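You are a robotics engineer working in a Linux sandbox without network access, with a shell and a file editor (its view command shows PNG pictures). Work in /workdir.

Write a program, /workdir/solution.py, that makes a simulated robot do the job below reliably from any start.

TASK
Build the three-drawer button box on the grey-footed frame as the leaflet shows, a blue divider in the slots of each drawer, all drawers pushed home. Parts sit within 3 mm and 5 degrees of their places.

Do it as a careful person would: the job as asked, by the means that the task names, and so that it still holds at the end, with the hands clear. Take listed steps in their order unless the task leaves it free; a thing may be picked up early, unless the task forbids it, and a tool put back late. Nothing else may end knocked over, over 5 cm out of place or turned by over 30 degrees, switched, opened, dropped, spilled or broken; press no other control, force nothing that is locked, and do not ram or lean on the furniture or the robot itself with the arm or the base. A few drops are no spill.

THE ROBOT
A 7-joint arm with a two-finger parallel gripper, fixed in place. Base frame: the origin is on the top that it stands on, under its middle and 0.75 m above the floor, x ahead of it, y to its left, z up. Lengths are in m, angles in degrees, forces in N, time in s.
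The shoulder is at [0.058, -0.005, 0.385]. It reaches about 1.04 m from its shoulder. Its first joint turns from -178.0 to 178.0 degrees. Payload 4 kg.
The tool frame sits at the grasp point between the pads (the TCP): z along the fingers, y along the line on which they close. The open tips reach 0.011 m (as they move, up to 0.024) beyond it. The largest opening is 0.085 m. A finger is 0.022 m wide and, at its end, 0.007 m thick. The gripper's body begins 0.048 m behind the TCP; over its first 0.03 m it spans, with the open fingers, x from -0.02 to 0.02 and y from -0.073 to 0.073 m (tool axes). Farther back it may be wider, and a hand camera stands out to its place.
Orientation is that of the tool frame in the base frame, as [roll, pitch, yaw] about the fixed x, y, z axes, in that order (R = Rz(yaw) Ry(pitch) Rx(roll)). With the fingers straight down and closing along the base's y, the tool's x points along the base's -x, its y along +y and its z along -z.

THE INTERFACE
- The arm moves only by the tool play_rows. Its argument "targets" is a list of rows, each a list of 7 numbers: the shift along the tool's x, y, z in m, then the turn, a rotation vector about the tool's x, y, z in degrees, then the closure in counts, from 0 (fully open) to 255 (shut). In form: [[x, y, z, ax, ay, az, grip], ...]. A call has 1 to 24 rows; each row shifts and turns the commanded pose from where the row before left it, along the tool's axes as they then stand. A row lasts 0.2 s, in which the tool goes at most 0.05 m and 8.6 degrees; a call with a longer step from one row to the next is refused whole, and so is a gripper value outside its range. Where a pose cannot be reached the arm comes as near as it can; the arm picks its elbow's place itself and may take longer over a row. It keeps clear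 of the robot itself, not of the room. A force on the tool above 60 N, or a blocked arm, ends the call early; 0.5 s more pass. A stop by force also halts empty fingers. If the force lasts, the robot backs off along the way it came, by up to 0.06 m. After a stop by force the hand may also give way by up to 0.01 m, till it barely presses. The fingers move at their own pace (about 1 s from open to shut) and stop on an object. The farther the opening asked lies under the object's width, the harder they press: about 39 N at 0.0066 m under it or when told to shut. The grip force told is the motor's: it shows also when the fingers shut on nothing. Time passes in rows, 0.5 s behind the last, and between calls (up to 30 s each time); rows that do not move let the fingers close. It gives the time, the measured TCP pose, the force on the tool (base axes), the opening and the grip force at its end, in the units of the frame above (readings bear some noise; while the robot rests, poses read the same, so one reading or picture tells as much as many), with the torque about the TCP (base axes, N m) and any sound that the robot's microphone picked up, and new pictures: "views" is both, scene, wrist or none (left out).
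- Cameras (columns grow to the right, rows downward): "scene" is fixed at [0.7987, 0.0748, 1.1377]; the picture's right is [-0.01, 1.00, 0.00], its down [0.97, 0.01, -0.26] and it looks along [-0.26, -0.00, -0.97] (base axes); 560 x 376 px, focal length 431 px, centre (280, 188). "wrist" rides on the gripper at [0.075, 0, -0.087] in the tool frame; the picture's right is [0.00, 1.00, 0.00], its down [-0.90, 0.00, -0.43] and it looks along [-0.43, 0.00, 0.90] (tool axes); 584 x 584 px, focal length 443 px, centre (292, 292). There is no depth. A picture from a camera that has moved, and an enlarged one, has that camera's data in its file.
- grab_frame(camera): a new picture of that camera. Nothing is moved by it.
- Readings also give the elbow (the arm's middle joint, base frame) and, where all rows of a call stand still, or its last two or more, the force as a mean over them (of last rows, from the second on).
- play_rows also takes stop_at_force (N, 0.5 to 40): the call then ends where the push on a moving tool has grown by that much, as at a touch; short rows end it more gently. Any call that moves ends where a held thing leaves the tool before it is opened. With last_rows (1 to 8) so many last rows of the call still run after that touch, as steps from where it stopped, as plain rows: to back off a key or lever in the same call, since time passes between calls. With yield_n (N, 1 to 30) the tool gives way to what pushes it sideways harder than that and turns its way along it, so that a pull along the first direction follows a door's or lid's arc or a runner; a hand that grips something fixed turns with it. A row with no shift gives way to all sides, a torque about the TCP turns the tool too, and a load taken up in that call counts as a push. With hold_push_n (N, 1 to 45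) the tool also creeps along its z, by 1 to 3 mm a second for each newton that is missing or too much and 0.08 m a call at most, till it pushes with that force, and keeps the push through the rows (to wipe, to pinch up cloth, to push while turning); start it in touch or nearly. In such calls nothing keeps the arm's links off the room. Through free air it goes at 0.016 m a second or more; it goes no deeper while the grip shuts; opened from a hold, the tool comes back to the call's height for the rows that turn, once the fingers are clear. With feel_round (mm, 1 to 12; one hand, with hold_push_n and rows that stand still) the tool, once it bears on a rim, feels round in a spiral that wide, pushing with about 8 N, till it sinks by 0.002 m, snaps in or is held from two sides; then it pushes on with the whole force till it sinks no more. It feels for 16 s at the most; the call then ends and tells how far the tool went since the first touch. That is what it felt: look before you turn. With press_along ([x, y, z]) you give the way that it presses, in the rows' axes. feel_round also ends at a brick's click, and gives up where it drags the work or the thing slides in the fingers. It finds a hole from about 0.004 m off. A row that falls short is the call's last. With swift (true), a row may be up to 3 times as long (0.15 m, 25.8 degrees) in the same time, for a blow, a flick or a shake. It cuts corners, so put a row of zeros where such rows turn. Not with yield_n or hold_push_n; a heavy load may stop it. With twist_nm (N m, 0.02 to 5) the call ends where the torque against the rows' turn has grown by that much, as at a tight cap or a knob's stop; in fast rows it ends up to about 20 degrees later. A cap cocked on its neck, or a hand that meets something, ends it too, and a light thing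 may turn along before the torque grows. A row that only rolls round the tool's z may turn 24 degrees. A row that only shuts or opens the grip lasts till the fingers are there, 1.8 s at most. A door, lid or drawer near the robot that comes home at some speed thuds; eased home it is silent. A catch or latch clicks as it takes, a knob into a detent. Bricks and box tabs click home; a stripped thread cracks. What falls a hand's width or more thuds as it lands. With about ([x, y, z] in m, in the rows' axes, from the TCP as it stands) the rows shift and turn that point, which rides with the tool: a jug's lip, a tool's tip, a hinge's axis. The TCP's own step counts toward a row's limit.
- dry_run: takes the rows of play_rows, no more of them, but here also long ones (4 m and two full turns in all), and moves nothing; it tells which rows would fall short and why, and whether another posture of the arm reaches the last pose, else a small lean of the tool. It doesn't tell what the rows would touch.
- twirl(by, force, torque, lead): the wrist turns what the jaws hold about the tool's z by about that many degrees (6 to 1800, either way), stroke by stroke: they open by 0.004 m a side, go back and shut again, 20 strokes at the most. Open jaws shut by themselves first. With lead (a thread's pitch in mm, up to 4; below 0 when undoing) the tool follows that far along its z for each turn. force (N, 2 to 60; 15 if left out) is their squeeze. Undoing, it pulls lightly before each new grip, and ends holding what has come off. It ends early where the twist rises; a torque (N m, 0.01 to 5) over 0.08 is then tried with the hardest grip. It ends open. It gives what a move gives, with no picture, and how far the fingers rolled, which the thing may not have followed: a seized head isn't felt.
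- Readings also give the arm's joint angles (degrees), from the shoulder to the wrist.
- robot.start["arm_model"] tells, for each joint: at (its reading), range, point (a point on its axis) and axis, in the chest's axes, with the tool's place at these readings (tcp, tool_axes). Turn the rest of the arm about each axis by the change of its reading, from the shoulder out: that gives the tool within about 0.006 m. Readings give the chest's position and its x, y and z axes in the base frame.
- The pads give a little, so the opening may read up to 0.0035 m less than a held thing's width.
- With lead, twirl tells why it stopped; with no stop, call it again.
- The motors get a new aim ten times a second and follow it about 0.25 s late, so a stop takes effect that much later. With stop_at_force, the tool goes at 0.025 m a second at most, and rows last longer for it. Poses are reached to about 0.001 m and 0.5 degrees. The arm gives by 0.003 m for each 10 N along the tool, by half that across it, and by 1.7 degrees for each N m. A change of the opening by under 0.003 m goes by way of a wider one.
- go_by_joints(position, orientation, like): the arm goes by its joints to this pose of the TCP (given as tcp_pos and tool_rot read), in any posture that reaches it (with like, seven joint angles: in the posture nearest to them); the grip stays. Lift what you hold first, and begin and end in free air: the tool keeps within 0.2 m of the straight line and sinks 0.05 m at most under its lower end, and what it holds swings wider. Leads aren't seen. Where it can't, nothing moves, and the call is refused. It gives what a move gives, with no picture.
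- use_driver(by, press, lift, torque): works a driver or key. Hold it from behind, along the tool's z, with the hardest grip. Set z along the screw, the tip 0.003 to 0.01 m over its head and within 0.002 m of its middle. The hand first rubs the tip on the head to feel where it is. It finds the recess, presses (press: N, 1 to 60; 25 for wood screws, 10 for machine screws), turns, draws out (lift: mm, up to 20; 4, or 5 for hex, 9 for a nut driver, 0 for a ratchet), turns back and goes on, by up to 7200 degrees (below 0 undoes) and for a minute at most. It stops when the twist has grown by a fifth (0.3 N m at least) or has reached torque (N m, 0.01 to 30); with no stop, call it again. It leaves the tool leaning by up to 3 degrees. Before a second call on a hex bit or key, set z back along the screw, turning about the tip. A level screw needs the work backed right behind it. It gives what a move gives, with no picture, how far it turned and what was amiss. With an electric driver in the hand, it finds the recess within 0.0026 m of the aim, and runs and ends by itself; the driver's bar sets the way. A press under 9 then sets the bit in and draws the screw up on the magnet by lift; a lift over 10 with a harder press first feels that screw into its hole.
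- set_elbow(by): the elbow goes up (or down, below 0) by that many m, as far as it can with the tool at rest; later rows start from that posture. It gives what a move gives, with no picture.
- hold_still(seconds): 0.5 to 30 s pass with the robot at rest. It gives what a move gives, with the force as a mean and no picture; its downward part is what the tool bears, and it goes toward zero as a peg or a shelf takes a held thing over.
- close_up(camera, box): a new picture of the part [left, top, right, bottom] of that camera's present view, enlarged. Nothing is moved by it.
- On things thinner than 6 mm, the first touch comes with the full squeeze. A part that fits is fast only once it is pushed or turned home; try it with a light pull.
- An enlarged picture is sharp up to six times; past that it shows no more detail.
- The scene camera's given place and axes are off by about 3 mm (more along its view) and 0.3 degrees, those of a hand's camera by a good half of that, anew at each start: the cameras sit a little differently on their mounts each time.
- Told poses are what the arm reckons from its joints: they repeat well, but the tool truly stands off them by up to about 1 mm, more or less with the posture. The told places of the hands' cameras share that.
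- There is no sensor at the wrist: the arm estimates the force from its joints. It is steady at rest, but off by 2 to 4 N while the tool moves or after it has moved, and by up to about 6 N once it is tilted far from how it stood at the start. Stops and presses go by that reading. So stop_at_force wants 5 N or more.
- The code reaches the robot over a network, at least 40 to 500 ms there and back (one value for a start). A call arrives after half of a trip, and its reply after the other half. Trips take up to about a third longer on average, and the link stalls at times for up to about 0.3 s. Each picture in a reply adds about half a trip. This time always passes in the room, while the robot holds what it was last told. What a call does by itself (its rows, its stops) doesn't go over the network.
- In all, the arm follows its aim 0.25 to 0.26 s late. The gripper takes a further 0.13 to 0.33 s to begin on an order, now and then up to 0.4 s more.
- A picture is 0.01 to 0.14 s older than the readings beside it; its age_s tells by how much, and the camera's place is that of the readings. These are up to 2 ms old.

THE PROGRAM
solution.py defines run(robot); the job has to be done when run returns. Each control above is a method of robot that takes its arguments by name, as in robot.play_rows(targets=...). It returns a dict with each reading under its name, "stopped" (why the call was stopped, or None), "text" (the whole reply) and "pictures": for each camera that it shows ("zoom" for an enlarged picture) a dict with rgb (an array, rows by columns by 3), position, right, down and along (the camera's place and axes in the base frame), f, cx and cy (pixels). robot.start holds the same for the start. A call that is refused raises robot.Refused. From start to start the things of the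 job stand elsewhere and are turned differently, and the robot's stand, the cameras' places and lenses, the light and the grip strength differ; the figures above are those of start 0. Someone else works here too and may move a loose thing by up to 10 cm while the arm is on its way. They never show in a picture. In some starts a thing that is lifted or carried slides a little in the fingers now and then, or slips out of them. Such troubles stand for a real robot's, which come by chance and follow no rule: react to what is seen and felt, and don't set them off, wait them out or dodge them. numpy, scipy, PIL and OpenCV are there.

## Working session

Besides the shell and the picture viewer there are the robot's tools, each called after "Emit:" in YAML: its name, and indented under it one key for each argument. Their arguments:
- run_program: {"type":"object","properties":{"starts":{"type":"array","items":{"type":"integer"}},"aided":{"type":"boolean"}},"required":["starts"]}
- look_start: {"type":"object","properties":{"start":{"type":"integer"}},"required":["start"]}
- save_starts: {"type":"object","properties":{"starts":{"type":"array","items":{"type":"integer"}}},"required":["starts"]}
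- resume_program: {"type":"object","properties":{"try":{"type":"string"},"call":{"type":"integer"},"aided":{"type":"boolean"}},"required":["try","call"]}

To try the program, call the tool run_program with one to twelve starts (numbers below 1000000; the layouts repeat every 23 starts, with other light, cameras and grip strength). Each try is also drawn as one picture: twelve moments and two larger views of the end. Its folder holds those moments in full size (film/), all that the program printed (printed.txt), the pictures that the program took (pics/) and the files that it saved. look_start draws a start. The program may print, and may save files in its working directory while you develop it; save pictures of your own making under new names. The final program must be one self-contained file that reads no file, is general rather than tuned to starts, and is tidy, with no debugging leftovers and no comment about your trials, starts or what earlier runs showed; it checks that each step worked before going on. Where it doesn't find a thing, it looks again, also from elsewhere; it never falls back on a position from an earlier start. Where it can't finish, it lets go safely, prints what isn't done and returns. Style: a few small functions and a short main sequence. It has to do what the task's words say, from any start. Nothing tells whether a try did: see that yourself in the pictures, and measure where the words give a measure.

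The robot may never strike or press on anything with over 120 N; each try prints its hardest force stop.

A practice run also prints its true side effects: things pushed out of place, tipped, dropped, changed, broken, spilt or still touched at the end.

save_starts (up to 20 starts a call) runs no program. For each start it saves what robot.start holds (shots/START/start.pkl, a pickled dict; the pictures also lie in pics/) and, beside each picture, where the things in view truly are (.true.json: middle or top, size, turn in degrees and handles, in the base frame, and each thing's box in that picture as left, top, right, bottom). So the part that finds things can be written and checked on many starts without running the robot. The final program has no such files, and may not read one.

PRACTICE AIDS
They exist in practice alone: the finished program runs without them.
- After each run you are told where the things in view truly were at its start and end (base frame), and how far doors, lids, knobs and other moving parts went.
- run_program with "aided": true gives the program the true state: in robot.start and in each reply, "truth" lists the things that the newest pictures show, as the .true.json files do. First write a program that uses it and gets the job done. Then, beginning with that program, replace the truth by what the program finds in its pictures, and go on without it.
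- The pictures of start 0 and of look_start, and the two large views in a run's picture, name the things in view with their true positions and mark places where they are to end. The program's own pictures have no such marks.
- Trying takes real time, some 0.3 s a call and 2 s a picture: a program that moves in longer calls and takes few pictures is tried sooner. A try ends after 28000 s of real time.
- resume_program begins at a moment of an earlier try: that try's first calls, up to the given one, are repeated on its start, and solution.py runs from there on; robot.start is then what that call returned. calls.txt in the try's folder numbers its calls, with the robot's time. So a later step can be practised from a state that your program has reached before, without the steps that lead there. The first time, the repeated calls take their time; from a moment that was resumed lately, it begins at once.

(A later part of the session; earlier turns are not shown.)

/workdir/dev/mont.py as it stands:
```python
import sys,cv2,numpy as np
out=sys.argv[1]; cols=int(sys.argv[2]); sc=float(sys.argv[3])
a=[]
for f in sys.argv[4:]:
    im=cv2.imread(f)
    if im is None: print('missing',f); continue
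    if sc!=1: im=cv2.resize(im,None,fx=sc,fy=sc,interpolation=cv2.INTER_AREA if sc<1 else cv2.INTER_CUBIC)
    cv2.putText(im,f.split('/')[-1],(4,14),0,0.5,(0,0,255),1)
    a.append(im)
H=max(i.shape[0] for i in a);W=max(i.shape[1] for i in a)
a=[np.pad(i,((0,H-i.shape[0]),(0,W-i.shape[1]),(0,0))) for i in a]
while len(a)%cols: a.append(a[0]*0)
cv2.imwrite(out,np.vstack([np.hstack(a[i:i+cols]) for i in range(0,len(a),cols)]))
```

```bash
cd /workdir && cat src/b_vision.py src/c_survey.py
```

```text
# ---------------------------------------------------------------- fitting shapes to pictures

RESTING = np.array([50, 50, 2, 0.3, 0.3, 50])       # how far a fit may stray from its guess, per axis
FALLEN = np.array([50, 50, 50, 20, 20, 20])         # the same for a thing that may lie at a slant,
KNOWN = np.array([2, 2, 0.3, 0.1, 0.1, 0.5])        # for one that has just been measured,
SLIDING = np.array([1, 1e-3, 1, 1e-3, 0.5, 1e-3])   # for a part that slides between the pads,
FIRM = np.array([1e-3, 5, 1e-3, 1, 1e-3, 0.5])      # and for one that doesn't, in the tool's axes
GOOD = 0.65                                         # share of a thing's edge points that a sound fit matches


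def sample(image, pixels):
    return cv2.remap(image, pixels.astype(np.float32), None, cv2.INTER_LINEAR)


def colour_levels(yellow):
    """The yellowness of grey things, and that above which a pixel is wood."""
    level = cv2.threshold(np.uint8(np.clip(128 + 128 * yellow, 0, 255)), 0, 1, cv2.THRESH_OTSU)[0] / 128 - 1
    return np.median(yellow[yellow <= level + 0.01]), level


class Camera:
    """A camera at a pose, with the things known to be in its way."""

    def __init__(self, picture, where, blockers=()):
        self.eye, self.to_camera, self.blockers = where[:3, 3], inv(where), list(blockers)
        self.focal, self.centre = picture['f'], np.array([picture['cx'], picture['cy']]) - 0.5
        self.size = np.array(picture['rgb'].shape[1::-1])

    def project(self, points):
        local = apply(self.to_camera, points)
        return local[..., :2] / np.maximum(local[..., 2:], 1) * self.focal + self.centre

    def scale(self, point):
        """Pixels per mm at that point."""
        return self.focal / norm(point - self.eye)

    def outline(self, thing):
        """Which pixels lie within the thing's outline."""
        vertices = apply(thing.pose, [vertex for box in thing.boxes for vertex in itertools.product(*box.T)])
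        hull = cv2.convexHull(np.int32(16 * self.project(vertices)))
        return cv2.fillConvexPoly(np.zeros(self.size[::-1], np.uint8), hull, 1, shift=4) > 0

    def visible(self, thing, others=(), stride=1):
        """The thing's edge points that are in plain view, and their directions."""
        points, directions = (part[::stride] for part in thing.edges or edge_points(thing.kind))
        points, directions = apply(thing.pose, points), directions @ thing.pose[:3, :3].T
        pixels = self.project(points)
        seen = ((pixels > 4) & (pixels < self.size - 5)).all(1)
        for blocker in others if thing.edges else (thing, *self.blockers, *others):
            seen[seen] = ~blocker.hides(points[seen], self.eye)
        return points[seen], directions[seen]

    def sight(self, thing, pivot, others=(), stride=1):
        """The visible edge points as pixels, normals, and pixel motion per mm and degree about the pivot."""
        points, directions = self.visible(thing, others, stride)
        pixels = self.project(points)
        along = self.project(points + 0.1 * directions) - pixels
        normals = along[:, ::-1] * [-1, 1] / (norm(along, axis=1, keepdims=True) + 1e-9)
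        axes = pivot[:3, :3].T
        moves = [*axes, *(np.radians(np.cross(axis, points - pivot[:3, 3])) for axis in axes)]
        return pixels, normals, np.stack([(self.project(points + 0.01 * m) - pixels) / 0.01 for m in moves], 2)


class View(Camera):
    """A camera with its picture, held as brightness and yellowness."""

    def __init__(self, picture, where, blockers=(), levels=None):
        super().__init__(picture, where, blockers)
        red, green, blue = cv2.split(cv2.GaussianBlur(np.log(picture['rgb'].astype(np.float32) + 12), (0, 0), 0.7))
        self.image, self.fields = np.dstack([(red + green + blue) / 3, (red + green) / 2 - blue]), {}
        self.levels = levels or colour_levels(self.image[..., 1])

    @property
    def blue(self):
        return self.image[..., 1] < self.levels[0] - 0.2

    def edge_field(self, blur):
        """Edge direction at each pixel as a doubled-angle vector, spread over about so many pixels."""
        level = max(0, round(2 * np.log2(blur / 0.7)))
        if level not in self.fields:
            dx, dy = (cv2.Sobel(self.image, -1, *order) / 8 for order in ((1, 0), (0, 1)))
            field = np.dstack([(dx * dx - dy * dy).sum(2), (2 * dx * dy).sum(2)])
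            field /= norm(field, axis=2, keepdims=True) + 0.025 ** 2
            field = cv2.GaussianBlur(field, (0, 0), 0.7 * 2 ** (level / 2))
            self.fields[level] = field / (norm(field, axis=2, keepdims=True) + 0.7 * 2 ** (-level / 3))
        return self.fields[level]

    def nearest_edges(self, pixels, normals, reach):
        """Distance along each normal to the nearest clear edge in the picture, and its contrast."""
        steps = np.arange(-reach - 1.5, reach + 1.51, 0.5)
        line = pixels[:, None] + steps[:, None] * normals[:, None]
        profile = sum(sample(self.image, line + k * normals[:, None, ::-1] * [-1, 1]) for k in (-1.5, 0, 1.5)) / 3
        slope = norm(profile[:, 2:] - profile[:, :-2], axis=2)
        before, here, after, steps = slope[:, :-2], slope[:, 1:-1], slope[:, 2:], steps[2:-2]
        merit = ((here > before) & (here >= after)) * np.minimum(here, 0.06) * np.exp(-1.4 * (steps / reach) ** 2)
        best = np.arange(len(pixels)), merit.argmax(1)
        fine = 0.25 * (before - after)[best] / np.minimum((before - 2 * here + after)[best], -1e-9)
        return steps[best[1]] + np.clip(fine, -0.5, 0.5), here[best] * (merit[best] > 0)


def shifted(thing, pivot, motion):
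    return thing.at(pivot @ pose(motion[:3], motion[3:]) @ inv(pivot) @ thing.pose)


def strides(thing, step):
    """Shifts and turns that move the thing's edges by about that step."""
    return step * np.repeat([1, 120 / np.ptp(thing.boxes, (0, 1)).max()], 3)


def scan(view, thing, pivot, reach, step, others=()):
    """Tries a grid of motions about the pivot; gives the best score and its match."""
    pixels, normals, motion = view.sight(thing, pivot, others, 3 if step > 3 else 1)
    if len(pixels) < 8:
        return 0, thing
    counts = np.round(reach / strides(thing, step) + 0.3).astype(int)
    grid = np.array(list(itertools.product(*[np.arange(-n, n + 1) for n in counts]))) * strides(thing, step)
    tried = pixels + (grid @ motion.reshape(-1, 6).T).reshape(len(grid), -1, 2)
    wanted = np.c_[normals[:, 0] ** 2 - normals[:, 1] ** 2, 2 * normals[:, 0] * normals[:, 1]]
    field = view.edge_field(0.6 * step * view.scale(thing.middle))
    scores = sample(field, tried).reshape(len(grid), -1) @ wanted.ravel() / (len(pixels) + 8)
    return scores.max(), shifted(thing, pivot, grid[scores.argmax()])


def polish(view, thing, pivot, slack, others=()):
    """Fits all six axes to the nearest edges; the result tells its share and surplus of matched edge points,
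    among those that the free axes can move."""
    total, tolerance = np.zeros(6), max(1, 0.4 * view.scale(thing.middle))
    for reach in np.array([4, 3, 3, 2.5, 2.5, 2, 2, 2]) * tolerance:
        fitted = shifted(thing, pivot, total)
        pixels, normals, motion = view.sight(fitted, pivot, others)
        rate = np.einsum('ni,nij->nj', normals, motion)
        telling = norm(rate * slack, axis=1) > 0.1 * slack.max() * view.scale(thing.middle)
        if telling.sum() < 20:
            fitted.share, fitted.surplus, fitted.count = 0, -np.inf, 0
            return fitted
        miss, contrast = view.nearest_edges(pixels, normals, reach)
        weight = np.clip(contrast / 0.04 - 0.25, 0, 1) / (1 + (3 * miss / reach) ** 2) ** 2
        total += np.linalg.solve(rate.T * weight @ rate + np.diag(1 / slack ** 2),
                                 rate.T @ (weight * miss) - total / slack ** 2)
    contrast = (contrast * (abs(miss) < tolerance))[telling]
    fitted.share, fitted.surplus = np.mean(contrast > 0.015), np.sum(np.clip(contrast / 0.05, 0, 1) - 0.45)
    fitted.count = len(contrast)
    return fitted


def locate(view, thing, reach, others=(), slack=RESTING, pivot=None):
    """Coarse-to-fine fit of a thing that is within that reach (three shifts, three turns) of its pose."""
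    reach, step = np.array(reach, float), max(reach) / 4
    pivot = pose(thing.middle) if pivot is None else pivot
    finest = max(0.5, 1.2 / view.scale(thing.middle))
    while step > 1.2 * finest:
        thing = scan(view, thing, pivot, reach, step, others)[1]
        reach, step = np.minimum(reach, strides(thing, 1.5 * step)), step / 2.5
    return polish(view, scan(view, thing, pivot, reach, finest, others)[1], pivot, slack, others)


def locate_fallen(view, thing, others=()):
    """Fits a thing that may lie at a slant: by turns its place in the picture, and its depth and slant."""
    step, pivot = 5, pose(thing.middle)
    pivot[:3, :3] = Rotation.align_vectors([view.eye - thing.middle], [(0, 0, 1)])[0].as_matrix()
    while step > max(0.5, 1 / view.scale(thing.middle)):
        for counts in 2 * [(2, 2, 0, 0, 0, 2), (0, 0, 4, 3, 3, 0)]:
            thing = scan(view, thing, pivot, strides(thing, step) * counts, step, others)[1]
        step /= 1.7
    return polish(view, thing, pivot, FALLEN, others)


def guesses(view, spot, rests, others, reach, count):
    """The best rough matches near a spot on the table among things at rest, each tried at every yaw."""
    turned = [thing.at(pose((*spot[:2], 0), (0, 0, yaw)) @ thing.pose) for thing in rests for yaw in range(0, 360, 15)]
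    found = [scan(view, t, pose(t.middle), (reach, reach, 0, 0, 0, 6), min(reach / 7, 6), others) for t in turned]
    return [thing for _, thing in sorted(found, key=lambda pair: -pair[0])[:count]]


def identify(view, spot, rests, others=(), reach=30):
    """The best fit near a spot among things that stand upright."""
    fine = min(2 * reach / 7, 12)
    fits = [locate(view, guess, strides(guess, fine) * [1, 1, 0, 0, 0, 1], others)
            for thing in rests for guess in guesses(view, spot, [thing], others, reach, 4)]
    return max(fits, key=lambda t: t.surplus)

# ---------------------------------------------------------------- finding things on the table

CELL = 8
GRID = np.stack(np.meshgrid(np.arange(-500, 1200, CELL), np.arange(-900, 1100, CELL), [0.0]), -1)[:, :, 0]
LEANING = pose((0, -76, 0), (-30, 0, 0))                    # the leaflet, about its middle
BOX_SLANTS = [apply(spin(yaw), (slant, 0, 0)) for slant in (11, 24) for yaw in range(0, 360, 45)]
DIVIDER_SLANTS = [(0, 30, 0), (0, 50, 0), (0, 70, 0), (0, 90, 0), (14, 90, 14), (-14, 90, -14)]


def materials(view):
    """Per pixel: how much it looks like wood, like something grey, like something blue, and like an edge."""
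    yellow, (grey, level) = view.image[..., 1], view.levels
    blue, edges = np.clip(grey - yellow - 0.1, 0, 0.3), norm(view.edge_field(1), axis=2)
    maps = np.dstack([yellow >= level, yellow < level, blue, edges])
    return cv2.GaussianBlur(maps.astype(np.float32), (0, 0), 0.4 * CELL * view.scale(view.eye * [1, 1, 0]))


def table_maps(view, height):
    """The materials as they lie on a level plane at that height."""
    return cv2.split(sample(materials(view), view.project(GRID + [0, 0, height])))


def around(cells, inner, outer):
    """Mean of a map over a ring about each cell."""
    steps = np.arange(-(outer // CELL), outer // CELL + 1) * CELL
    radius = np.hypot(steps, steps[:, None])
    kernel = ((radius >= inner) & (radius <= outer)).astype(np.float32)
    return abs(cv2.filter2D(cells, -1, kernel / kernel.sum(), borderType=cv2.BORDER_CONSTANT))


def peaks(score, least, count):
    top = (score >= cv2.dilate(score, np.ones((13, 13)))) & (score > least)
    return list(GRID[top][np.argsort(-score[top])[:count]])


def box_spots(view, height=25):
    wood, grey, _, edges = table_maps(view, height)
    return peaks(around(grey, 0, 56) ** 3 * around(wood, 80, 112) * around(edges, 40, 72) ** 0.5, 0.04, 12)


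def divider_spots(view):
    wood, _, blue, _ = table_maps(view, 25)
    return peaks(around(blue, 0, 56) * around(wood, 0, 96), 0.0005, 4)


def find_leaflet(view):
    """The leaning sheet: print within its outline and wood along its foot and sides."""
    _, grey, _, edges = table_maps(view, 130)
    spots = peaks(around(grey * edges, 0, 136) * around(grey, 0, 136) ** 2, 0, 3)
    cells = np.vstack([GRID[::2, ::2][norm(GRID[::2, ::2] - spot, axis=2) < 200] for spot in spots])[:, None]
    wood, grey, _, edges = cv2.split(materials(view))
    printed = cv2.GaussianBlur(grey * edges, (0, 0), 20 * view.scale(spots[0]))
    inside = [(x, 0, z) for x in np.linspace(-195, 195, 9) for z in np.linspace(15, 290, 7)]
    outside = [(x, 0, -15) for x in range(-200, 201, 40)] + [(x, 0, z) for x in (-225, 225) for z in range(15, 200, 40)]
    best = []
    for yaw in range(0, 360, 5):
        rest = spin(yaw) @ LEANING
        ray = view.eye - cells[:, 0]
        facing = np.clip(-ray @ rest[:3, 1] / norm(ray, axis=1), 0, 1)
        score = facing * (sample(printed - 0.1 * grey - wood, view.project(cells + apply(rest, inside))).sum(1)
                          + sample(0.5 * wood - printed, view.project(cells + apply(rest, outside))).sum(1))
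        best.append((score.max(), pose(cells[score.argmax(), 0]) @ rest))
    return locate(view, Thing('leaflet', max(best, key=lambda pair: pair[0])[1]), (24, 24, 0, 0, 0, 6))


def has_foot(view, frame):
    """Whether there is grey foot, not wood, beside the walls of a frame."""
    rim = apply(frame.pose, [(x, y, 0.2) for x in (-67, 67) for y in range(-36, 37, 8)])
    yellow = sample(view.image, view.project(rim)[None])[0, ~frame.hides(rim, view.eye), 1]
    return 2 * np.sum(yellow < np.mean(view.levels)) > len(yellow)


def blue_only(view, known):
    """The view with all edges blurred away but those of blue things that aren't known yet."""
    blue = functools.reduce(lambda rest, thing: rest & ~view.outline(thing.grown(2)), known, view.blue)
    keep = cv2.GaussianBlur(cv2.dilate(np.float32(blue), np.ones((13, 13))), (0, 0), 3)
    smooth, result = cv2.GaussianBlur(view.image, (0, 0), 12), copy.copy(view)
    result.image, result.fields = smooth + keep[..., None] * (view.image - smooth), {}
    return result


def blueness(view, thing):
    inside = view.outline(thing)
    return np.sum(view.blue & inside) / (inside.sum() + 1)


def plausible(view, fit):
    return fit.corners[:, 2].min() > -25 and (fit.kind != 'divider' or blueness(view, fit) > 0.7)


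def foot_cut(view, divider):
    """How much is cut off the two corners at a divider's foot."""
    steps, cut = np.array(list(itertools.product(np.arange(-8, 3, 0.25), repeat=2))), 0
    for end in (1, -1):
        points = apply(divider.pose, (0, 54.3 * end, 0) + steps @ [(0, end, 0), (0, 0, -1)])
        blue = steps[sample(np.float32(view.blue), view.project(points)[None])[0] > 0.5]
        cut += blue.max(0, initial=-8).sum() - blue.sum(1).max(initial=-16)
    return cut


def settled(view, fit, others):
    """A fallen part's fit, or a level one on the table or the rack if that suits the view about as well.
    A lying divider's cut corners tell which edge is its foot."""
    up, ray = fit.pose[2, :3], fit.middle - view.eye
    level = fit.turned(Rotation.align_vectors([up], [np.eye(3)[abs(up).argmax()] * np.sign(max(up, key=abs))])[0]
                       .as_rotvec(degrees=True))
    drops = level.corners[:, 2].min() - np.array([0, 6, 18] if fit.kind == 'divider' else [0])
    levels = [locate(view, level.at(moved(level.pose, -ray * drop / ray[2])), (3, 3, 0, 0, 0, 2), others)
              for drop in drops]
    best = max(levels + [fit], key=lambda t: t.share + t.surplus / 400 - 0.08 * (t is fit))
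    flipped, tilt = best.turned((180, 0, 0)), best.pose[2, 2]
    if fit.kind == 'divider' and (tilt < 0 if abs(tilt) > 0.9 else foot_cut(view, flipped) > foot_cut(view, best) + 1):
        best.pose = flipped.pose
    return best


def identify_fallen(view, spot, kind, others, reach):
    """The best fit near a spot for a part that lies flat or at a slant."""
    part = Thing(kind, pose())
    slants, height = (DIVIDER_SLANTS, 9) if kind == 'divider' else (BOX_SLANTS, 0)
    rests = [part.turned(slant).resting((0, 0, height)) for slant in slants]
    fits = [locate_fallen(view, guess, others) for guess in guesses(view, spot, rests, others, reach, 8)]
    return settled(view, max(fits, key=lambda t: (plausible(view, t), t.surplus)), others)


# ---------------------------------------------------------------- measuring the part in the hand

def strip_marks(view, tool):
    """A held divider shows edge-on as a blue strip. Gives the rows of its ends and of its crease, NaN where unseen."""
    columns = np.arange(-24, 25) + int(view.centre[0])
    weight = np.clip(view.levels[0] - view.image[:, columns, 1] - 0.13, 0, 0.1)
    rows, line = np.arange(len(weight)), weight @ columns / (weight.sum(1) + 1e-9)
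    slope = np.gradient(sample(view.image, np.c_[line, rows][None])[0], axis=0)
    slope = norm(slope - cv2.blur(slope, (1, 15)), axis=1)
    front, back = view.project(apply(tool, [(11, 0, 20), (-11, 0, -12)]))[:, 1].astype(int)
    bare = rows[weight.sum(1) < 0.1]
    top, bottom = bare[bare < front].max(initial=-1), bare[bare > back].min(initial=len(rows))
    inner = rows[top + 9:front - 30]
    crease = inner[slope[inner].argmax()] if slope[inner].max(initial=0) > 0.02 else np.nan
    return np.array([top + 0.5 if 0 <= top < front - 1 else np.nan,
                     bottom - 0.5 if back + 1 < bottom < len(rows) else np.nan, crease])


def slid_divider(view, held, tool, others):
    """The least slide in the fingers that accounts for the divider's marks, unless two of them are where they were.
    The crease is faint and easily mistaken, so it counts only if it nearly agrees."""
    corners, marks = np.array(list(itertools.product((0,), (54.3, -54.3), (38, 3)))), strip_marks(view, tool)
    if any(thing.hides(apply(held.pose, corners[1::2]), view.eye).any() for thing in others):
        corners[1::2], marks[2] = corners[::2], np.nan

    def slid(slide):
        return shifted(held, tool, (slide[0], 0, slide[1], 0, slide[2], 0))

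    def misses(slide):
        rows = view.project(apply(slid(slide).pose, corners))[:, 1]
        top, bottom, crease = [rows.min(), rows.max(), rows[::2].min()] - marks
        return np.array([top, bottom, 3 * np.tanh(crease / 3)])

    if np.sum(abs(misses(np.zeros(3))) < 1.5) >= 2:
        return held
    fit = slid(least_squares(lambda slide: np.r_[np.nan_to_num(misses(slide)), slide / (3, 6, 3)], np.zeros(3)).x)
    if fit.error(held.pose) > 10:
        raise Slid('the divider has moved in the fingers')
    return fit


def slid_box(view, held, tool, others):
    """The small slide in the fingers that accounts for a box part's traced edges, if enough of them show."""
    others = [thing.grown(2) for thing in others]       # an edge vanishes where it touches its seat
    fit = polish(view, held, tool, SLIDING, others)
    if fit.count < 35:
        return held
    if fit.share < 0.65:
        starts = [shifted(held, tool, (0, 0, sunk, 0, turn, 0)) for sunk in (0, 3, 6) for turn in (-2, 0, 2)]
        fit = max((locate(view, start, (2, 0, 2, 0, 1, 0), others, SLIDING, tool) for start in starts),
                  key=lambda t: t.surplus - t.error(held.pose) / 3)
        if fit.share < 0.78 or fit.error(held.pose) > 7:
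            raise Slid(f'the {held.kind} has moved in the fingers')
    return fit


def traced(view, thing):
    """The thing with only the edges that the view shows clearly, each moved to just where it shows."""
    points, directions = view.visible(thing)
    pixels, normals, _ = view.sight(thing, pose())
    miss, contrast = view.nearest_edges(pixels, normals, 2.5)
    points, clear = apply(view.to_camera, points), (contrast > 0.025) & (abs(miss) < 2)
    points[:, :2] += miss[:, None] * normals * points[:, 2:] / view.focal
    edges = apply(inv(view.to_camera @ thing.pose), points[clear]), directions[clear] @ thing.pose[:3, :3]
    return Thing(thing.kind, thing.pose, thing.boxes, edges)


def in_hand(view, held, tool, others):
    """Where the held part is. A slide counts if it is too large for noise and suits the part's edges as well."""
    divider = held.kind == 'divider'
    firm = locate(view, held, (0, 3 * divider, 0, 0, 0, 0), others, FIRM, tool)
    slid = (slid_divider if divider else slid_box)(view, firm, tool, others)
    if slid.error(firm.pose) < (1.3 if divider else 0.6):
        return firm
    slid = polish(view, slid, tool, FIRM, others)
    return slid if slid.share > firm.share - 0.06 else firm
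```

```bash
cd /workdir && cat dev/debug.py dev/tf3.py dev/sum.sh dev/xr.py dev/sab.py; cat dev/sab.json; cat runs/035_start27/printed.txt | sed -n 205,262p | grep -v "free divider" | cut -c1-230
```

```text
# ================= DEBUG LAYER (development builds only) =================
import pickle as _pk, time as _tm, sys as _sy
np.set_printoptions(suppress=True, precision=1, linewidth=200)
_S = {'n': 0, 'clock': 0, 'calls': 0, 't0': _tm.time(), 'log': [], 'job': None}
def _p(*a): print(f"[{_S['clock']:6.1f} c{_S['calls']}]", *a)
def _ps(T):
    return f"{T[:3,3]} yaw {heading(T[:3,0]):.2f} tilt {np.degrees(T[2,0]):.2f},{np.degrees(T[2,1]):.2f}"
class _Proxy:
    def __init__(s, r): s._r = r; s.start = r.start; s.Refused = r.Refused
    def __getattr__(s, name):
        f = getattr(s._r, name)
        def g(**kw):
            _S['calls'] += 1
            try: r = f(**kw)
            except s.Refused as e:
                _p('REFUSED', name, str(e)[:200]); _S['log'].append((name, kw, e.args)); raise
            _S['log'].append((name, kw, r)); _S['clock'] = r.get('clock', _S['clock']); _S['last'] = r
            if r.get('stopped'): _p('   STOP', r['stopped'][:60], r.get('force'), r.get('tcp_pos'), r.get('joint angles'))
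            extra = [l for l in r['text'].split('\n') if any(w in l.lower() for w in ('sound', 'heard', 'thud', 'click', 'short', 'leant', 'out of reach')) and name != 'set_elbow']
            if name == 'set_elbow': _p('   elbow', r['joint angles'])
            if extra: _p('   TEXT', extra)
            return r
        return g
_view0 = Arm.view
def _view(self, camera, box=None):
    v = _view0(self, camera, box); r = _S['last']['pictures']
    _S['n'] += 1; v.n = _S['n']; v.canvas = cv2.resize((r['zoom'] if box else r[camera])['rgb'][..., ::-1], None, fx=1.5, fy=1.5, interpolation=cv2.INTER_CUBIC)
    if not _S.get('quiet'): cv2.imwrite(f'v{v.n:03d}.jpg', v.canvas)
    return v
Arm.view = _view
def _draw(view, t, others):
    px, nm, _ = view.sight(t, pose(), others)
    if len(px) and not _S.get('quiet'):
        miss, c = view.nearest_edges(px, nm, 2)
        for p, ok in zip(px, (abs(miss) < 1) & (c > 0.015)):
            cv2.circle(view.canvas, tuple(np.round((p * 1.5 + .25) * 4).astype(int)), 4, (0, 255, 0) if ok else (0, 0, 255), -1, cv2.LINE_AA, 2)
        cv2.imwrite(f'v{view.n:03d}.jpg', view.canvas)
    return len(px)
_locate0, _identify0 = locate, identify
def locate(view, thing, reach, others=(), slack=RESTING, pivot=None):
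    t = _locate0(view, thing, reach, others, slack, pivot)
    who = _sy._getframe(1).f_code.co_name
    if who not in ('__init__', 'identify', 'slid_box', 'in_hand', '<listcomp>', '<genexpr>', 'refresh_drawer', 'settled') and (t.share > 0 or who != 'refresh'):
        n = _draw(view, t, others) if who != 'refresh' or t.share > GOOD else t.count
        if who != 'refresh' or n > 60 and (thing in _S['job'].stack or norm(offset(thing.pose, t.pose)[:3]) > 7 and t.share > GOOD):
            d = offset(thing.pose, t.pose) if pivot is None else offset(pivot, t.pose @ inv(thing.pose) @ pivot)
            _p(f'   v{view.n} {who} {t.kind} share {t.share:.2f} n {n:.0f} d {d[:3]} {np.round(d[3:],2).tolist()}', _ps(t.pose) if who != 'look' else '')
    return t
def identify(view, spot, rests, others=(), reach=30):
    t = _identify0(view, spot, rests, others, reach); n = _draw(view, t, others)
    _p(f'   v{view.n} identify {t.kind} share {t.share:.2f} surplus {t.surplus:.0f} blue {blueness(view, t):.2f} n {n}', _ps(t.pose)); return t
_in_hand0 = in_hand
def in_hand(view, held, tool, others):
    try: t = _in_hand0(view, held, tool, others)
    except Slid:
        _draw(view, held, others); _p(f'   v{view.n} in_hand {held.kind} TOO FAR'); raise
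    n = _draw(view, t, others); d = offset(tool, t.pose @ inv(held.pose) @ tool)
    _p(f'   v{view.n} in_hand {t.kind} share {t.share:.2f} n {n} d {d[:3]} {np.round(d[3:],2).tolist()}', 'SLID' if abs(d[[0,2,4]]).max() > .2 else '', strip_marks(view, tool) if t.kind == 'divider' else ''); return t
_ease0 = Arm.ease
def _ease(self, *a, **k):
    goal = a[-1]; d0 = offset(self.tool, goal); r = _ease0(self, *a, **k)
    d = offset(self.tool, goal); _p(f"   ease {norm(d0[:3]):.0f} left {goal[:3,3]-self.tool[:3,3]} {d[3:]} F {_S['last']['force']}"); return r
Arm.ease = _ease
def _trace(name, show):
    f = globals()[name]
    def g(job, *a, **k):
        _S['job'] = job; _p(name, show(job, *a, **k)); return f(job, *a, **k)
    globals()[name] = g
_trace('fetch', lambda j, p: f"{p.part.kind} {_ps(p.part.pose)} at {p.grasp.closed[:3,3]} down {(p.part.pose @ p.grasp.opened)[:3,2]} roll {p.grasp.roll} w {p.grasp.width} dip {p.grasp.dip} cost {p.cost:.1f} joints {j.arm.joints}" + (f' DETOUR to {_ps(goal_of(p.target))}' if p.target.host not in j.stack else ''))
_trace('insert', lambda j, t: f"{j.held.kind} pull {t.pull} misses {j.misses} w {j.arm.width:.1f} joints {j.arm.joints}")
_trace('let_go', lambda j, w: f"{_ps(w)} joints {j.arm.joints} ideal {posture(j.arm.tool)}")
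_trace('survey', lambda j: dict(j.missing()))
_trace('park', lambda j, *a: a)
_trace('drag', lambda j, t: f'{t.middle} up {t.pose[2,:3]} along {heading(t.pose[:3,1]):.0f}')
_trace('set_down', lambda j: f'w {j.arm.width:.1f}')
_trace('recover', lambda j, put_back: f'put_back {put_back} w {j.arm.width:.1f}')
_settled0 = settled
def settled(view, thing, others):
    _p(f'   v{view.n} free {thing.kind} share {thing.share:.2f} surplus {thing.surplus:.0f} mid {thing.middle} up {np.round(thing.pose[2,:3],2).tolist()}')
    t = _settled0(view, thing, others); n = _draw(view, t, ())
    _p(f'   v{view.n} fallen {t.kind} share {t.share:.2f} surplus {t.surplus:.0f} blue {blueness(view, t):.2f} mid {t.middle} low {t.corners[:,2].min():.1f} up {np.round(t.pose[2,:3],2).tolist()}'); return t
_err0 = Thing.error
def _err(self, where):
    e = _err0(self, where); d = offset(where, self.pose); who = _sy._getframe(1).f_code.co_name
    if who not in ('<lambda>', 'in_hand', 'look', 'slid_box', 'slid_divider'): _p(f'   {who} error {self.kind} {e:.1f} {d[:3]} {d[3:]}')
    return e
Thing.error = _err
_attempt0 = attempt
def attempt(job, kind):
    _S['job'] = job
    if job.held is None and job.stack:
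        st = {k: v for k, v in vars(job).items() if k not in ('arm', 'plan', 'rests')}
        def raw(t): return (t.kind, t.pose, t.boxes)
        st.update(loose=[raw(t) for t in job.loose], stack=[raw(t) for t in job.stack], fixed={k: raw(t) for k, t in job.fixed.items()}, dropped=job.dropped and raw(job.dropped))
        _pk.dump((st, job.arm.mount, job.arm.closure, job.arm.lens, job.arm.robot.start['pictures']['scene']), open(f"state{_S['calls']}.pkl", 'wb'))
    _p('attempt', job.done, kind)
    return _attempt0(job, kind)
_run0 = run
def run(robot):
    try: _run0(_Proxy(robot))
    finally:
        _p('END real', round(_tm.time() - _S['t0']), 'done', _S['job'].done if _S['job'] else None)
        if not _S.get('quiet'): _pk.dump((robot.start, _S['log']), open('log.pkl', 'wb'))
"""Offline: plan chains (with drags) from saved states or for random flat dividers."""
exec(open("/workdir/dev/tf2.py").read().rsplit("if __name__",1)[0])
def fromstate(run,n):
    start,_=pickle.load(open(f'/workdir/runs/{run}/log.pkl','rb')); rb=Rb(); rb.start=start; job=Job(rb)
    st=pickle.load(open(f'/workdir/runs/{run}/state{n}.pkl','rb'))[0]
    st.update(loose=[Thing(*t) for t in st['loose']], stack=[Thing(*t) for t in st['stack']], fixed={k: Thing(*t) for k, t in st['fixed'].items()}, dropped=st['dropped'] and Thing(*st['dropped']))
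    vars(job).update(st); return job
def chain2(job,d):
    out=[]
    for _ in range(6):
        p=choose_plan(job,'divider')
        if p.part is None:
            try: press,shift=drag_for(job,d)
            except Trouble: return out+['NONE']
            out.append(f'drag {shift[:2]} lean {np.degrees(np.arccos(-press[2,2])):.0f}'); d.pose=d.resting((d.middle+shift)*(1,1,0)).pose; continue
        out.append(('S' if p.grasp.dip else 'W' if p.grasp.width>3 else p.part.kind)+' '+desc(p))
        if p.target.host is not None: return out
        p.part.pose=raised(p.target.seat,-4.5*(p.grasp.width>3))
    return out+['LOOP']
if __name__=='__main__':
  if '_' in sys.argv[1]:
    job=fromstate(sys.argv[1],sys.argv[2]); d=[t for t in job.loose if t.kind=='divider'][0]; t0=time.time(); print(d.middle, chain2(job,d),time.time()-t0)
  else:
   for s in map(int,sys.argv[1:]):
    job,d=endstate(s); rack=job.fixed['rack']; rng=np.random.default_rng(s); t0=time.time()
    for k in range(4):
        while True:
            if k<1: xy=rng.uniform(-1,1,2)*(55,35)
            elif k<2: xy=rng.uniform(-1,1,2)*(130,110)
            else: xy=apply(inv(rack.pose),rack.middle+rng.uniform(.1,1)*(job.stack[0].middle-rack.middle)+rng.normal(0,50,3))[:2]
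            yaw=rng.normal(0,25+40*(k>1))+180*rng.integers(2)
            d.pose=rack.pose@d.at(spin(yaw)@pose(turn=(0,rng.choice([90,-90]),0))).resting((*xy,18*(k<1))).pose
            if k<1 or d.gap(job.things(d))>1: break
        print(s,f'r {norm((d.middle-SHOULDER)[:2]):.0f} z {d.middle[2]:.0f}',' | '.join(chain2(job,d)),f'{time.time()-t0:.1f}s',flush=True); t0=time.time()
#!/bin/bash
# summary of runs: dev/sum.sh 022
for d in /workdir/runs/$1_*; do echo "== $(basename $d) $(grep END $d/printed.txt | cut -c1-80) elbows $(grep -c '   elbow' $d/printed.txt)"; grep -h "^Step\|LET GO\|^Not done\|DETOUR\|REFUSED\|leant\|out of reach\|Traceback\|Error" $d/printed.txt | sed 's/ joints.*DETOUR/ DETOUR/; s/; the commanded.*//' | cut -c1-230; done

# ---- practice only: goes on from a resumed moment
import json as _js
def run(robot):
    spec = _js.load(open('/workdir/dev/resume.json'))
    first = _pk.load(open(f"/workdir/runs/{spec['run']}/log.pkl", 'rb'))[0]
    r = _Proxy(robot); now = robot.start; r.start = first
    job = Job(r); job.arm.note(now); job.arm.closure = spec.get('closure', 255); _S['job'] = job; _S['last'] = now
    if 'state' in spec:
        st, _, job.arm.closure, _, _ = _pk.load(open(f"/workdir/runs/{spec['run']}/state{spec['state']}.pkl", 'rb'))
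        st.update(loose=[Thing(*t) for t in st['loose']], stack=[Thing(*t) for t in st['stack']], fixed={k: Thing(*t) for k, t in st['fixed'].items()}, dropped=st['dropped'] and Thing(*st['dropped']))
        vars(job).update(st)
    else:
        x, y, yaw = spec['base']
        job.stack = [Thing(k, pose()) for k in ['base', *STEPS[:spec['done']]]]; job.box_seen = True
        job.move(job.stack[0], pose((x, y, 8), (0, 0, yaw)))
        x, y, yaw = spec['rack']; job.fixed['rack'] = Thing('rack', pose((x, y, 0), (0, 0, yaw)))
    try:
        if 'pre' in spec: exec(spec['pre'], globals(), {'job': job, 'arm': job.arm})
        recover(job, False)
        build(job)
        job.arm.follow(within_reach(raised(job.arm.tool, 100)))
    finally:
        _p('END real', round(_tm.time() - _S['t0']), 'done', job.done)
        _pk.dump((first, _S['log']), open('log.pkl', 'wb'))

# ---- practice only: lets go of chosen parts on the way, to exercise the search and the pick-up of fallen parts
import json as _js
_glide0 = Arm.glide
def _glide(self, path):
    job = _S['job']
    if 'drops' not in _S:
        spec = _js.load(open('/workdir/dev/sab.json'))
        rng = np.random.default_rng(int(self.robot.start['pictures']['scene']['rgb'].sum()) + spec.get('seed', 0))
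        _S['drops'] = {int(s): [int(rng.integers(*spec['rows'][STEPS[s] != 'divider'])) for _ in range(spec.get('repeat', 1))] for group, n in spec['groups'] for s in rng.choice(group, n, replace=False)}
        _p('LET-GO PLAN', _S['drops'])
    if job and job.held is not None and job.plan.target.host in job.stack and _S['drops'].get(job.done):
        n = _S['drops'][job.done].pop(); rows = self.rows([path[0], *path], 45); rows = rows[:min(n, len(rows) - 3)]
        t = [[*map(float, r / [1000, 1000, 1000, 1, 1, 1]), 255 if k < len(rows) - 3 else 225] for k, r in enumerate(rows)]
        self.note(self.robot.play_rows(targets=t)); self.play([STILL])
        _p('LET GO ON PURPOSE', job.held.kind, self.tool[:3, 3]); raise Trouble('let go on purpose')
    _glide0(self, path)
Arm.glide = _glide
{"groups":[[[0,2,3,5,6,8],2],[[1,4,7],1]],"rows":[[7,15],[7,20]],"repeat":1}
[ 791.6 c247] drag [382.4 117.8  38. ] up [-0.9  0.3 -0.1] along 132
Step 2: the divider is out of reach
[ 791.6 c247] recover put_back False w 18.0
[ 823.1 c248] attempt 1 divider
[ 823.1 c248] survey {'divider': 2}
[ 827.5 c252]    v41 identify divider share 0.33 surplus -63 blue 0.33 n 218 [564.2 279.5   5.9] yaw 50.85 tilt 0.02,0.01
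[ 827.5 c252]    v41 fallen divider share 0.93 surplus 9 blue 0.97 mid [578.5 287.8 -25.2] low -52.6 up [-0.89, -0.45, -0.09]
[ 827.5 c253]    v42 identify divider share 0.40 surplus -21 blue 0.00 n 113 [409.  184.2   6. ] yaw 73.52 tilt 0.00,0.00
[ 827.5 c253]    v42 fallen divider share 0.12 surplus -28 blue 0.87 mid [380.4 108.   19.5] low 18.0 up [-1.0, 0.0, -0.0]
[ 827.5 c254]    v43 identify divider share 0.89 surplus 76 blue 0.47 n 217 [662.4 375.5   5.4] yaw -135.00 tilt 0.07,-0.01
[ 827.5 c254]    v43 fallen divider share 0.99 surplus 123 blue 0.92 mid [663.4 380.3  23.1] low -12.4 up [-0.2, 0.32, 0.93]
[ 827.5 c254]    v43 identify divider share 0.57 surplus -17 blue 0.13 n 194 [662.9 375.6   5.3] yaw -134.38 tilt -0.09,0.01
[ 827.5 c254]    v43 fallen divider share 0.65 surplus -2 blue 0.15 mid [663.5 378.7  17.4] low -5.5 up [-0.04, -0.07, 1.0]
[ 827.5 c255]    v44 identify divider share 0.24 surplus -71 blue 0.00 n 218 [298.4 221.2   6. ] yaw 138.29 tilt 0.00,0.00
[ 827.5 c255]    v44 fallen divider share 0.61 surplus -36 blue 0.00 mid [241.9 225.7 -41.9] low -73.3 up [-0.47, -0.27, 0.84]
[ 840.8 c257]    v46 identify divider share 0.91 surplus 65 blue 0.44 n 140 [662.9 386.4   6.1] yaw -134.71 tilt 0.00,-0.01
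[ 840.8 c257]    v46 fallen divider share 0.87 surplus 36 blue 0.92 mid [577.5 303.9   1.6] low 0.1 up [-1.0, -0.0, -0.0]
[ 840.8 c257] fetch divider [662.9 386.4   6. ] yaw -134.71 tilt -0.00,0.00 at [ -0.  -35.6  55. ] down [ 0.2 -0.2 -1. ] roll 0 w 3 dip 0 cost 11.7 joints [ 35.5  47.7  20.1  34.  -15.1  99.7 -69.4]
[ 858.3 c263]    v47 sight divider share 1.00 n 132 d [ 6.6  7.9 -1.9] [0.09, -0.11, -0.34] [663.9 376.2   4.1] yaw -135.05 tilt 0.11,0.09
[ 858.3 c263]    fetch error divider 10.7 [ 6.6  7.9 -1.9] [ 0.1 -0.1 -0.3]
Step 2: the divider lies otherwise than it seemed
[ 858.3 c263] recover put_back False w 18.0
[ 860.0 c264] attempt 1 divider
[ 860.0 c264] fetch divider [670.3 378.4   5.5] yaw -135.00 tilt -11.40,18.52 at [ 0.  39.  55.3] down [ 0.   0.3 -1. ] roll 0 w 3 dip 0 cost 14.0 joints [36.7 64.4 -2.2 54.6 19.3 60.3 88.4]
[ 877.5 c270]    v48 sight divider share 0.88 n 57 d [  8.2 -20.5 -13.9] [-1.74, 2.81, 8.07] [657.  386.  -15.6] yaw -126.28 tilt -11.39,18.51
[ 877.5 c270]    v48 fallen divider share 0.69 surplus 47 blue 0.57 mid [674.6 368.4  37.2] low 18.1 up [0.0, -0.0, 1.0]
[ 877.5 c270]    fetch error divider 38.9 [ 1.5 13.9  9.2] [-19.3 -11.6   1.9]
Step 2: the divider lies otherwise than it seemed
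[ 877.5 c270] recover put_back False w 18.0
[ 879.3 c271] attempt 1 divider
[ 879.3 c271] fetch divider [674.6 368.4  18.2] yaw -135.01 tilt 0.23,-0.09 at [-0.  -3.6 55. ] down [ 0.2 -0.2 -1. ] roll 0 w 3 dip 0 cost 8.2 joints [ 27.5  76.4   4.6  24.6 -19.   72.  -65.7]
[ 894.7 c277]    v49 sight divider share 0.99 n 97 d [  1.8 -13.1 -14.8] [0.02, -0.02, 0.11] [664.  376.4   3.4] yaw -134.91 tilt 0.24,-0.07
[ 894.7 c277]    fetch error divider 19.9 [  1.8 -13.1 -14.8] [ 0.  -0.   0.1]
Step 2: the divider lies otherwise than it seemed
[ 894.7 c277] recover put_back False w 18.0
[ 896.4 c278] attempt 1 divider
No divider can be taken as things lie
[ 896.4 c278] drag [577.6 293.2   3.7] up [-1.  0.  0.] along -44
Step 2: the divider is out of reach
[ 896.4 c278] recover put_back False w 18.0
[ 927.5 c279] attempt 1 divider
[ 927.5 c279] survey {'divider': 1}
[ 931.7 c283]    v51 identify divider share 0.47 surplus -7 blue 0.35 n 124 [574.1 331.    6. ] yaw -134.96 tilt 0.01,0.00
[ 931.7 c283]    v51 fallen divider share 0.94 surplus 84 blue 0.97 mid [581.6 286.1 -11.4] low -20.9 up [-0.99, -0.1, 0.13]
No divider can be taken as things lie
[ 931.7 c283] drag [581.6 286.1 -11.4] up [-1.  -0.1  0.1] along -46
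Step 2: the divider is out of reach
[ 931.7 c283] recover put_back True w 18.0
Not done: divider, frame, drawer, divider, frame, drawer, divider, tray
[ 964.7 c285] END real 9113 done 1
```

```bash
cd /workdir && ls runs/035_start27 | head -80 | tr '\n' ' '; python3 dev/mont.py /tmp/m132.png 3 0.6 runs/035_start27/v017.jpg runs/035_start27/v018.jpg runs/035_start27/v019.jpg runs/035_start27/v020.jpg runs/035_start27/v025.jpg runs/035_start27/v027.jpg; for d in runs/*_start*; do if ! grep -q "LET GO ON PURPOSE\|LET-GO PLAN" $d/printed.txt; then grep -H -B6 "left the tool" $d/printed.txt | grep "insert \|set_down\|fetch .* at\|STOP.*left the tool" | tail -4 | cut -c1-200; fi; done
```

```text
calls.txt film film.png log.pkl pics printed.txt solution.py state101.pkl state126.pkl state141.pkl state155.pkl state169.pkl state180.pkl state191.pkl state206.pkl state217.pkl state232.pkl state243.pkl state248.pkl state264.pkl state271.pkl state278.pkl state279.pkl state40.pkl state71.pkl state81.pkl v001.jpg v002.jpg v003.jpg v004.jpg v005.jpg v006.jpg v007.jpg v008.jpg v009.jpg v010.jpg v011.jpg v012.jpg v013.jpg v014.jpg v015.jpg v016.jpg v017.jpg v018.jpg v019.jpg v020.jpg v021.jpg v022.jpg v023.jpg v024.jpg v025.jpg v026.jpg v027.jpg v028.jpg v029.jpg v030.jpg v031.jpg v032.jpg v033.jpg v034.jpg v035.jpg v036.jpg v037.jpg v038.jpg v039.jpg v040.jpg v041.jpg v042.jpg v043.jpg v044.jpg v045.jpg v046.jpg v047.jpg v048.jpg v049.jpg v050.jpg v051.jpg runs/014_start0/printed.txt:[  42.6 c19]    STOP stopped in row 11: the held thing left the tool; the command [-1.5, 0.7, 0.0] [0.5016, 0.1291, 0.1361] [20.6, 41.3, 6.8, 103.1, -7.8, 36.4, -35.3]
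runs/014_start0/printed.txt-[  98.5 c49] fetch divider [592.5 307.6] at [ 0.  0. 41.] lean 0 roll 0 joints [ 29.2  37.6  10.2 119.4 -14.4  23.9 -40.7]
runs/014_start0/printed.txt-[ 116.2 c57] insert divider pull 0 dither (0, 0, 0) w 2.7 joints [ 17.9  66.  -26.1  66.5  29.8  53.9  87.5]
runs/014_start0/printed.txt:[ 118.5 c58]    STOP stopped in row 7: the held thing left the tool; the commande [0.7, 0.7, -0.5] [0.5638, 0.2677, 0.1249] [16.5, 55.4, -23.2, 77.4, 25.7, 52.9, 72.5]
runs/018_start13/printed.txt:[ 141.1 c48]    STOP stopped in row 7: the held thing left the tool; the commande [-1.7, 0.9, -0.8] [0.5206, 0.1364, 0.137] [9.4, 43.6, -10.4, 98.6, 10.7, 38.9, 7.9]
runs/018_start13/printed.txt-[ 335.1 c145] fetch divider [636.  347.2] at [ 0.  0. 41.] lean 0 roll 0 joints [ -5.5  28.1 -30.7 118.4  21.8  39.1  89.9]
runs/018_start13/printed.txt-[ 353.3 c154] insert divider pull 0 misses 0 w 2.9 joints [ 37.1  70.7  17.3  48.9 -18.8  62.6 -67.4]
runs/018_start13/printed.txt:[ 355.8 c155]    STOP stopped in row 7: the held thing left the tool; the commande [-1.8, 0.6, -0.4] [0.6033, 0.3222, 0.1864] [36.6, 55.7, 15.4, 58.9, -14.8, 67.5, -55.7]
runs/018_start5/printed.txt:[ 184.2 c90]    STOP stopped in row 17: the held thing left the tool; the command [-0.7, -1.7, 0.2] [0.4015, 0.1961, 0.1958] [28.6, 29.3, 0.3, 112.3, -2.7, 39.8, -41.0]
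runs/018_start5/printed.txt-[ 239.4 c116] fetch divider [630.  354.8] at [ 0.  0. 41.] lean 0 roll 0 joints [ 10.7  26.7 -12.1 128.6  12.2  25.5   4.7]
runs/018_start5/printed.txt-[ 256.3 c124] insert divider pull 0 misses 0 w 2.7 joints [ 21.2  74.1 -31.1  46.9  32.8  65.7  89.7]
runs/018_start5/printed.txt:[ 259.1 c125]    STOP stopped in row 9: the held thing left the tool; the commande [-0.7, -2.4, -1.8] [0.5644, 0.2922, 0.1866] [14.2, 53.6, -34.3, 72.7, 32.5, 63.0, 80.4]
runs/020_start5/printed.txt-[ 559.0 c256] insert tray pull 0 misses 1 w 2.7 joints [-60.2  46.5   0.8 130.4 -15.5   2.9  21.9]
runs/020_start5/printed.txt:[ 561.2 c257]    STOP stopped in row 7: the held thing left the tool; the commande [-1.6, -2.2, -0.3] [0.2208, -0.2802, 0.2186] [-50.1, 18.9, 13.4, 125.7, -8.2, 35.7, 15.4]
runs/022_start9/printed.txt-[  43.5 c23] insert drawer pull 30 misses 0 w 2.7 joints [ 44.7  62.7  -8.8  68.8  10.9  49.4 105.8]
runs/022_start9/printed.txt:[  46.1 c24]    STOP stopped in row 8: the held thing left the tool; the commande [-0.1, 0.9, 0.6] [0.3921, 0.4112, 0.1359] [45.8, 47.7, -7.0, 88.1, 4.8, 44.6, 86.8]
runs/023_start15/printed.txt-[ 158.6 c83] insert frame pull 0 misses 0 w 4.0 joints [ -1.3  48.2  12.6 113.7 -26.1  21.1 -26.3]
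runs/023_start15/printed.txt:[ 161.6 c84]    STOP stopped in row 10: the held thing left the tool; the command [-0.3, -1.6, -1.9] [0.4303, -0.031, 0.1325] [0.7, 35.1, 7.6, 120.9, -10.1, 24.4, -5.8]
runs/023_start15/printed.txt-[ 600.2 c321] insert tray pull 0 misses 1 w 2.6 joints [-61.   46.2   1.2 133.3 -53.4   0.5  22.9]
runs/023_start15/printed.txt:[ 602.4 c322]    STOP stopped in row 7: the held thing left the tool; the commande [0.3, -1.3, 0.5] [0.2022, -0.2717, 0.2201] [-29.8, 19.7, 40.8, 129.0, -20.7, 37.1, -6.8]
runs/024_start18/printed.txt:[  43.0 c22]    STOP stopped in row 7: the held thing left the tool; the commande [0.9, -1.1, -0.2] [0.3688, 0.4248, 0.1341] [52.7, 47.4, -1.7, 88.6, 1.3, 44.5, -49.1]
runs/024_start18/printed.txt-[ 408.8 c237] insert drawer pull 30 misses 0 w 2.9 joints [ 50.5  79.6  10.2  43.8 -67.8  51.1 -79.7]
runs/024_start18/printed.txt-[ 417.6 c242] set_down w 2.9
runs/024_start18/printed.txt:[ 425.8 c245]    STOP stopped in row 13: the held thing left the tool; the command [1.4, -1.2, -0.9] [0.4536, 0.7058, 0.2411] [52.1, 65.0, 15.4, 45.1, -63.3, 60.8, -92.2]
runs/026_start5/printed.txt:[ 733.4 c270]    STOP stopped in row 11: the held thing left the tool; the command [0.0, -3.8, -3.2] [0.443, 0.2128, 0.181] [24.2, 34.0, -6.5, 107.3, 5.7, 37.7, 13.0]
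runs/026_start5/printed.txt-[ 739.7 c277] fetch divider [455.2 228.3   6. ] yaw -28.50 tilt -0.00,0.00 at [ 0.  0. 41.] down [ 0. -0. -1.] roll 0 w 3 cost 1.2 joints [22.5 21.7 -8.5 96.3  3.4 60.8 15.
runs/026_start5/printed.txt-[ 756.2 c284] insert divider pull 0 misses 12 w 2.0 joints [ 24.4  50.6  -8.3 104.7  14.8  25.6  18.2]
runs/026_start5/printed.txt:[ 757.4 c285]    STOP stopped in row 2: the held thing left the tool; the commande [-1.0, 0.4, 0.0] [0.4561, 0.23, 0.0642] [24.4, 50.2, -8.4, 104.6, 14.9, 25.9, 18.1]
runs/034_start13/printed.txt-[ 372.2 c189] insert frame pull 0 misses 0 w 4.1 joints [-15.8  45.7   4.2 123.4 -13.1  11.6 -25.9]
runs/034_start13/printed.txt:[ 375.5 c190]    STOP stopped in row 12: the held thing left the tool; the command [-1.3, 0.7, 0.1] [0.3942, 0.0018, 0.18] [-1.0, 25.6, -2.1, 125.4, 2.9, 28.9, -15.3]
runs/035_start27/printed.txt-[ 185.4 c93] insert divider pull 0 misses 1 w 2.4 joints [ 25.   71.5 -17.9  48.1  19.5  62.5  95. ]
runs/035_start27/printed.txt:[ 197.5 c99]    STOP stopped in row 1: the held thing left the tool; the commande [-0.3, 0.3, 2.9] [0.3902, 0.1193, 0.1266] [26.0, 36.5, 12.4, 120.9, -21.3, 29.2, -14.8]
runs/035_start27/printed.txt-[ 783.0 c240] set_down w 38.0
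runs/035_start27/printed.txt:[ 784.8 c241]    STOP stopped in row 5: the held thing left the tool; the commande [1.9, -0.5, 1.3] [0.5974, 0.3113, 0.1295] [38.3, 58.4, 18.4, 65.4, -18.6, 58.8, -63.6]grep: runs/002_start1/printed.txt: No such file or directory
grep: runs/002_start1/printed.txt: No such file or directory
```

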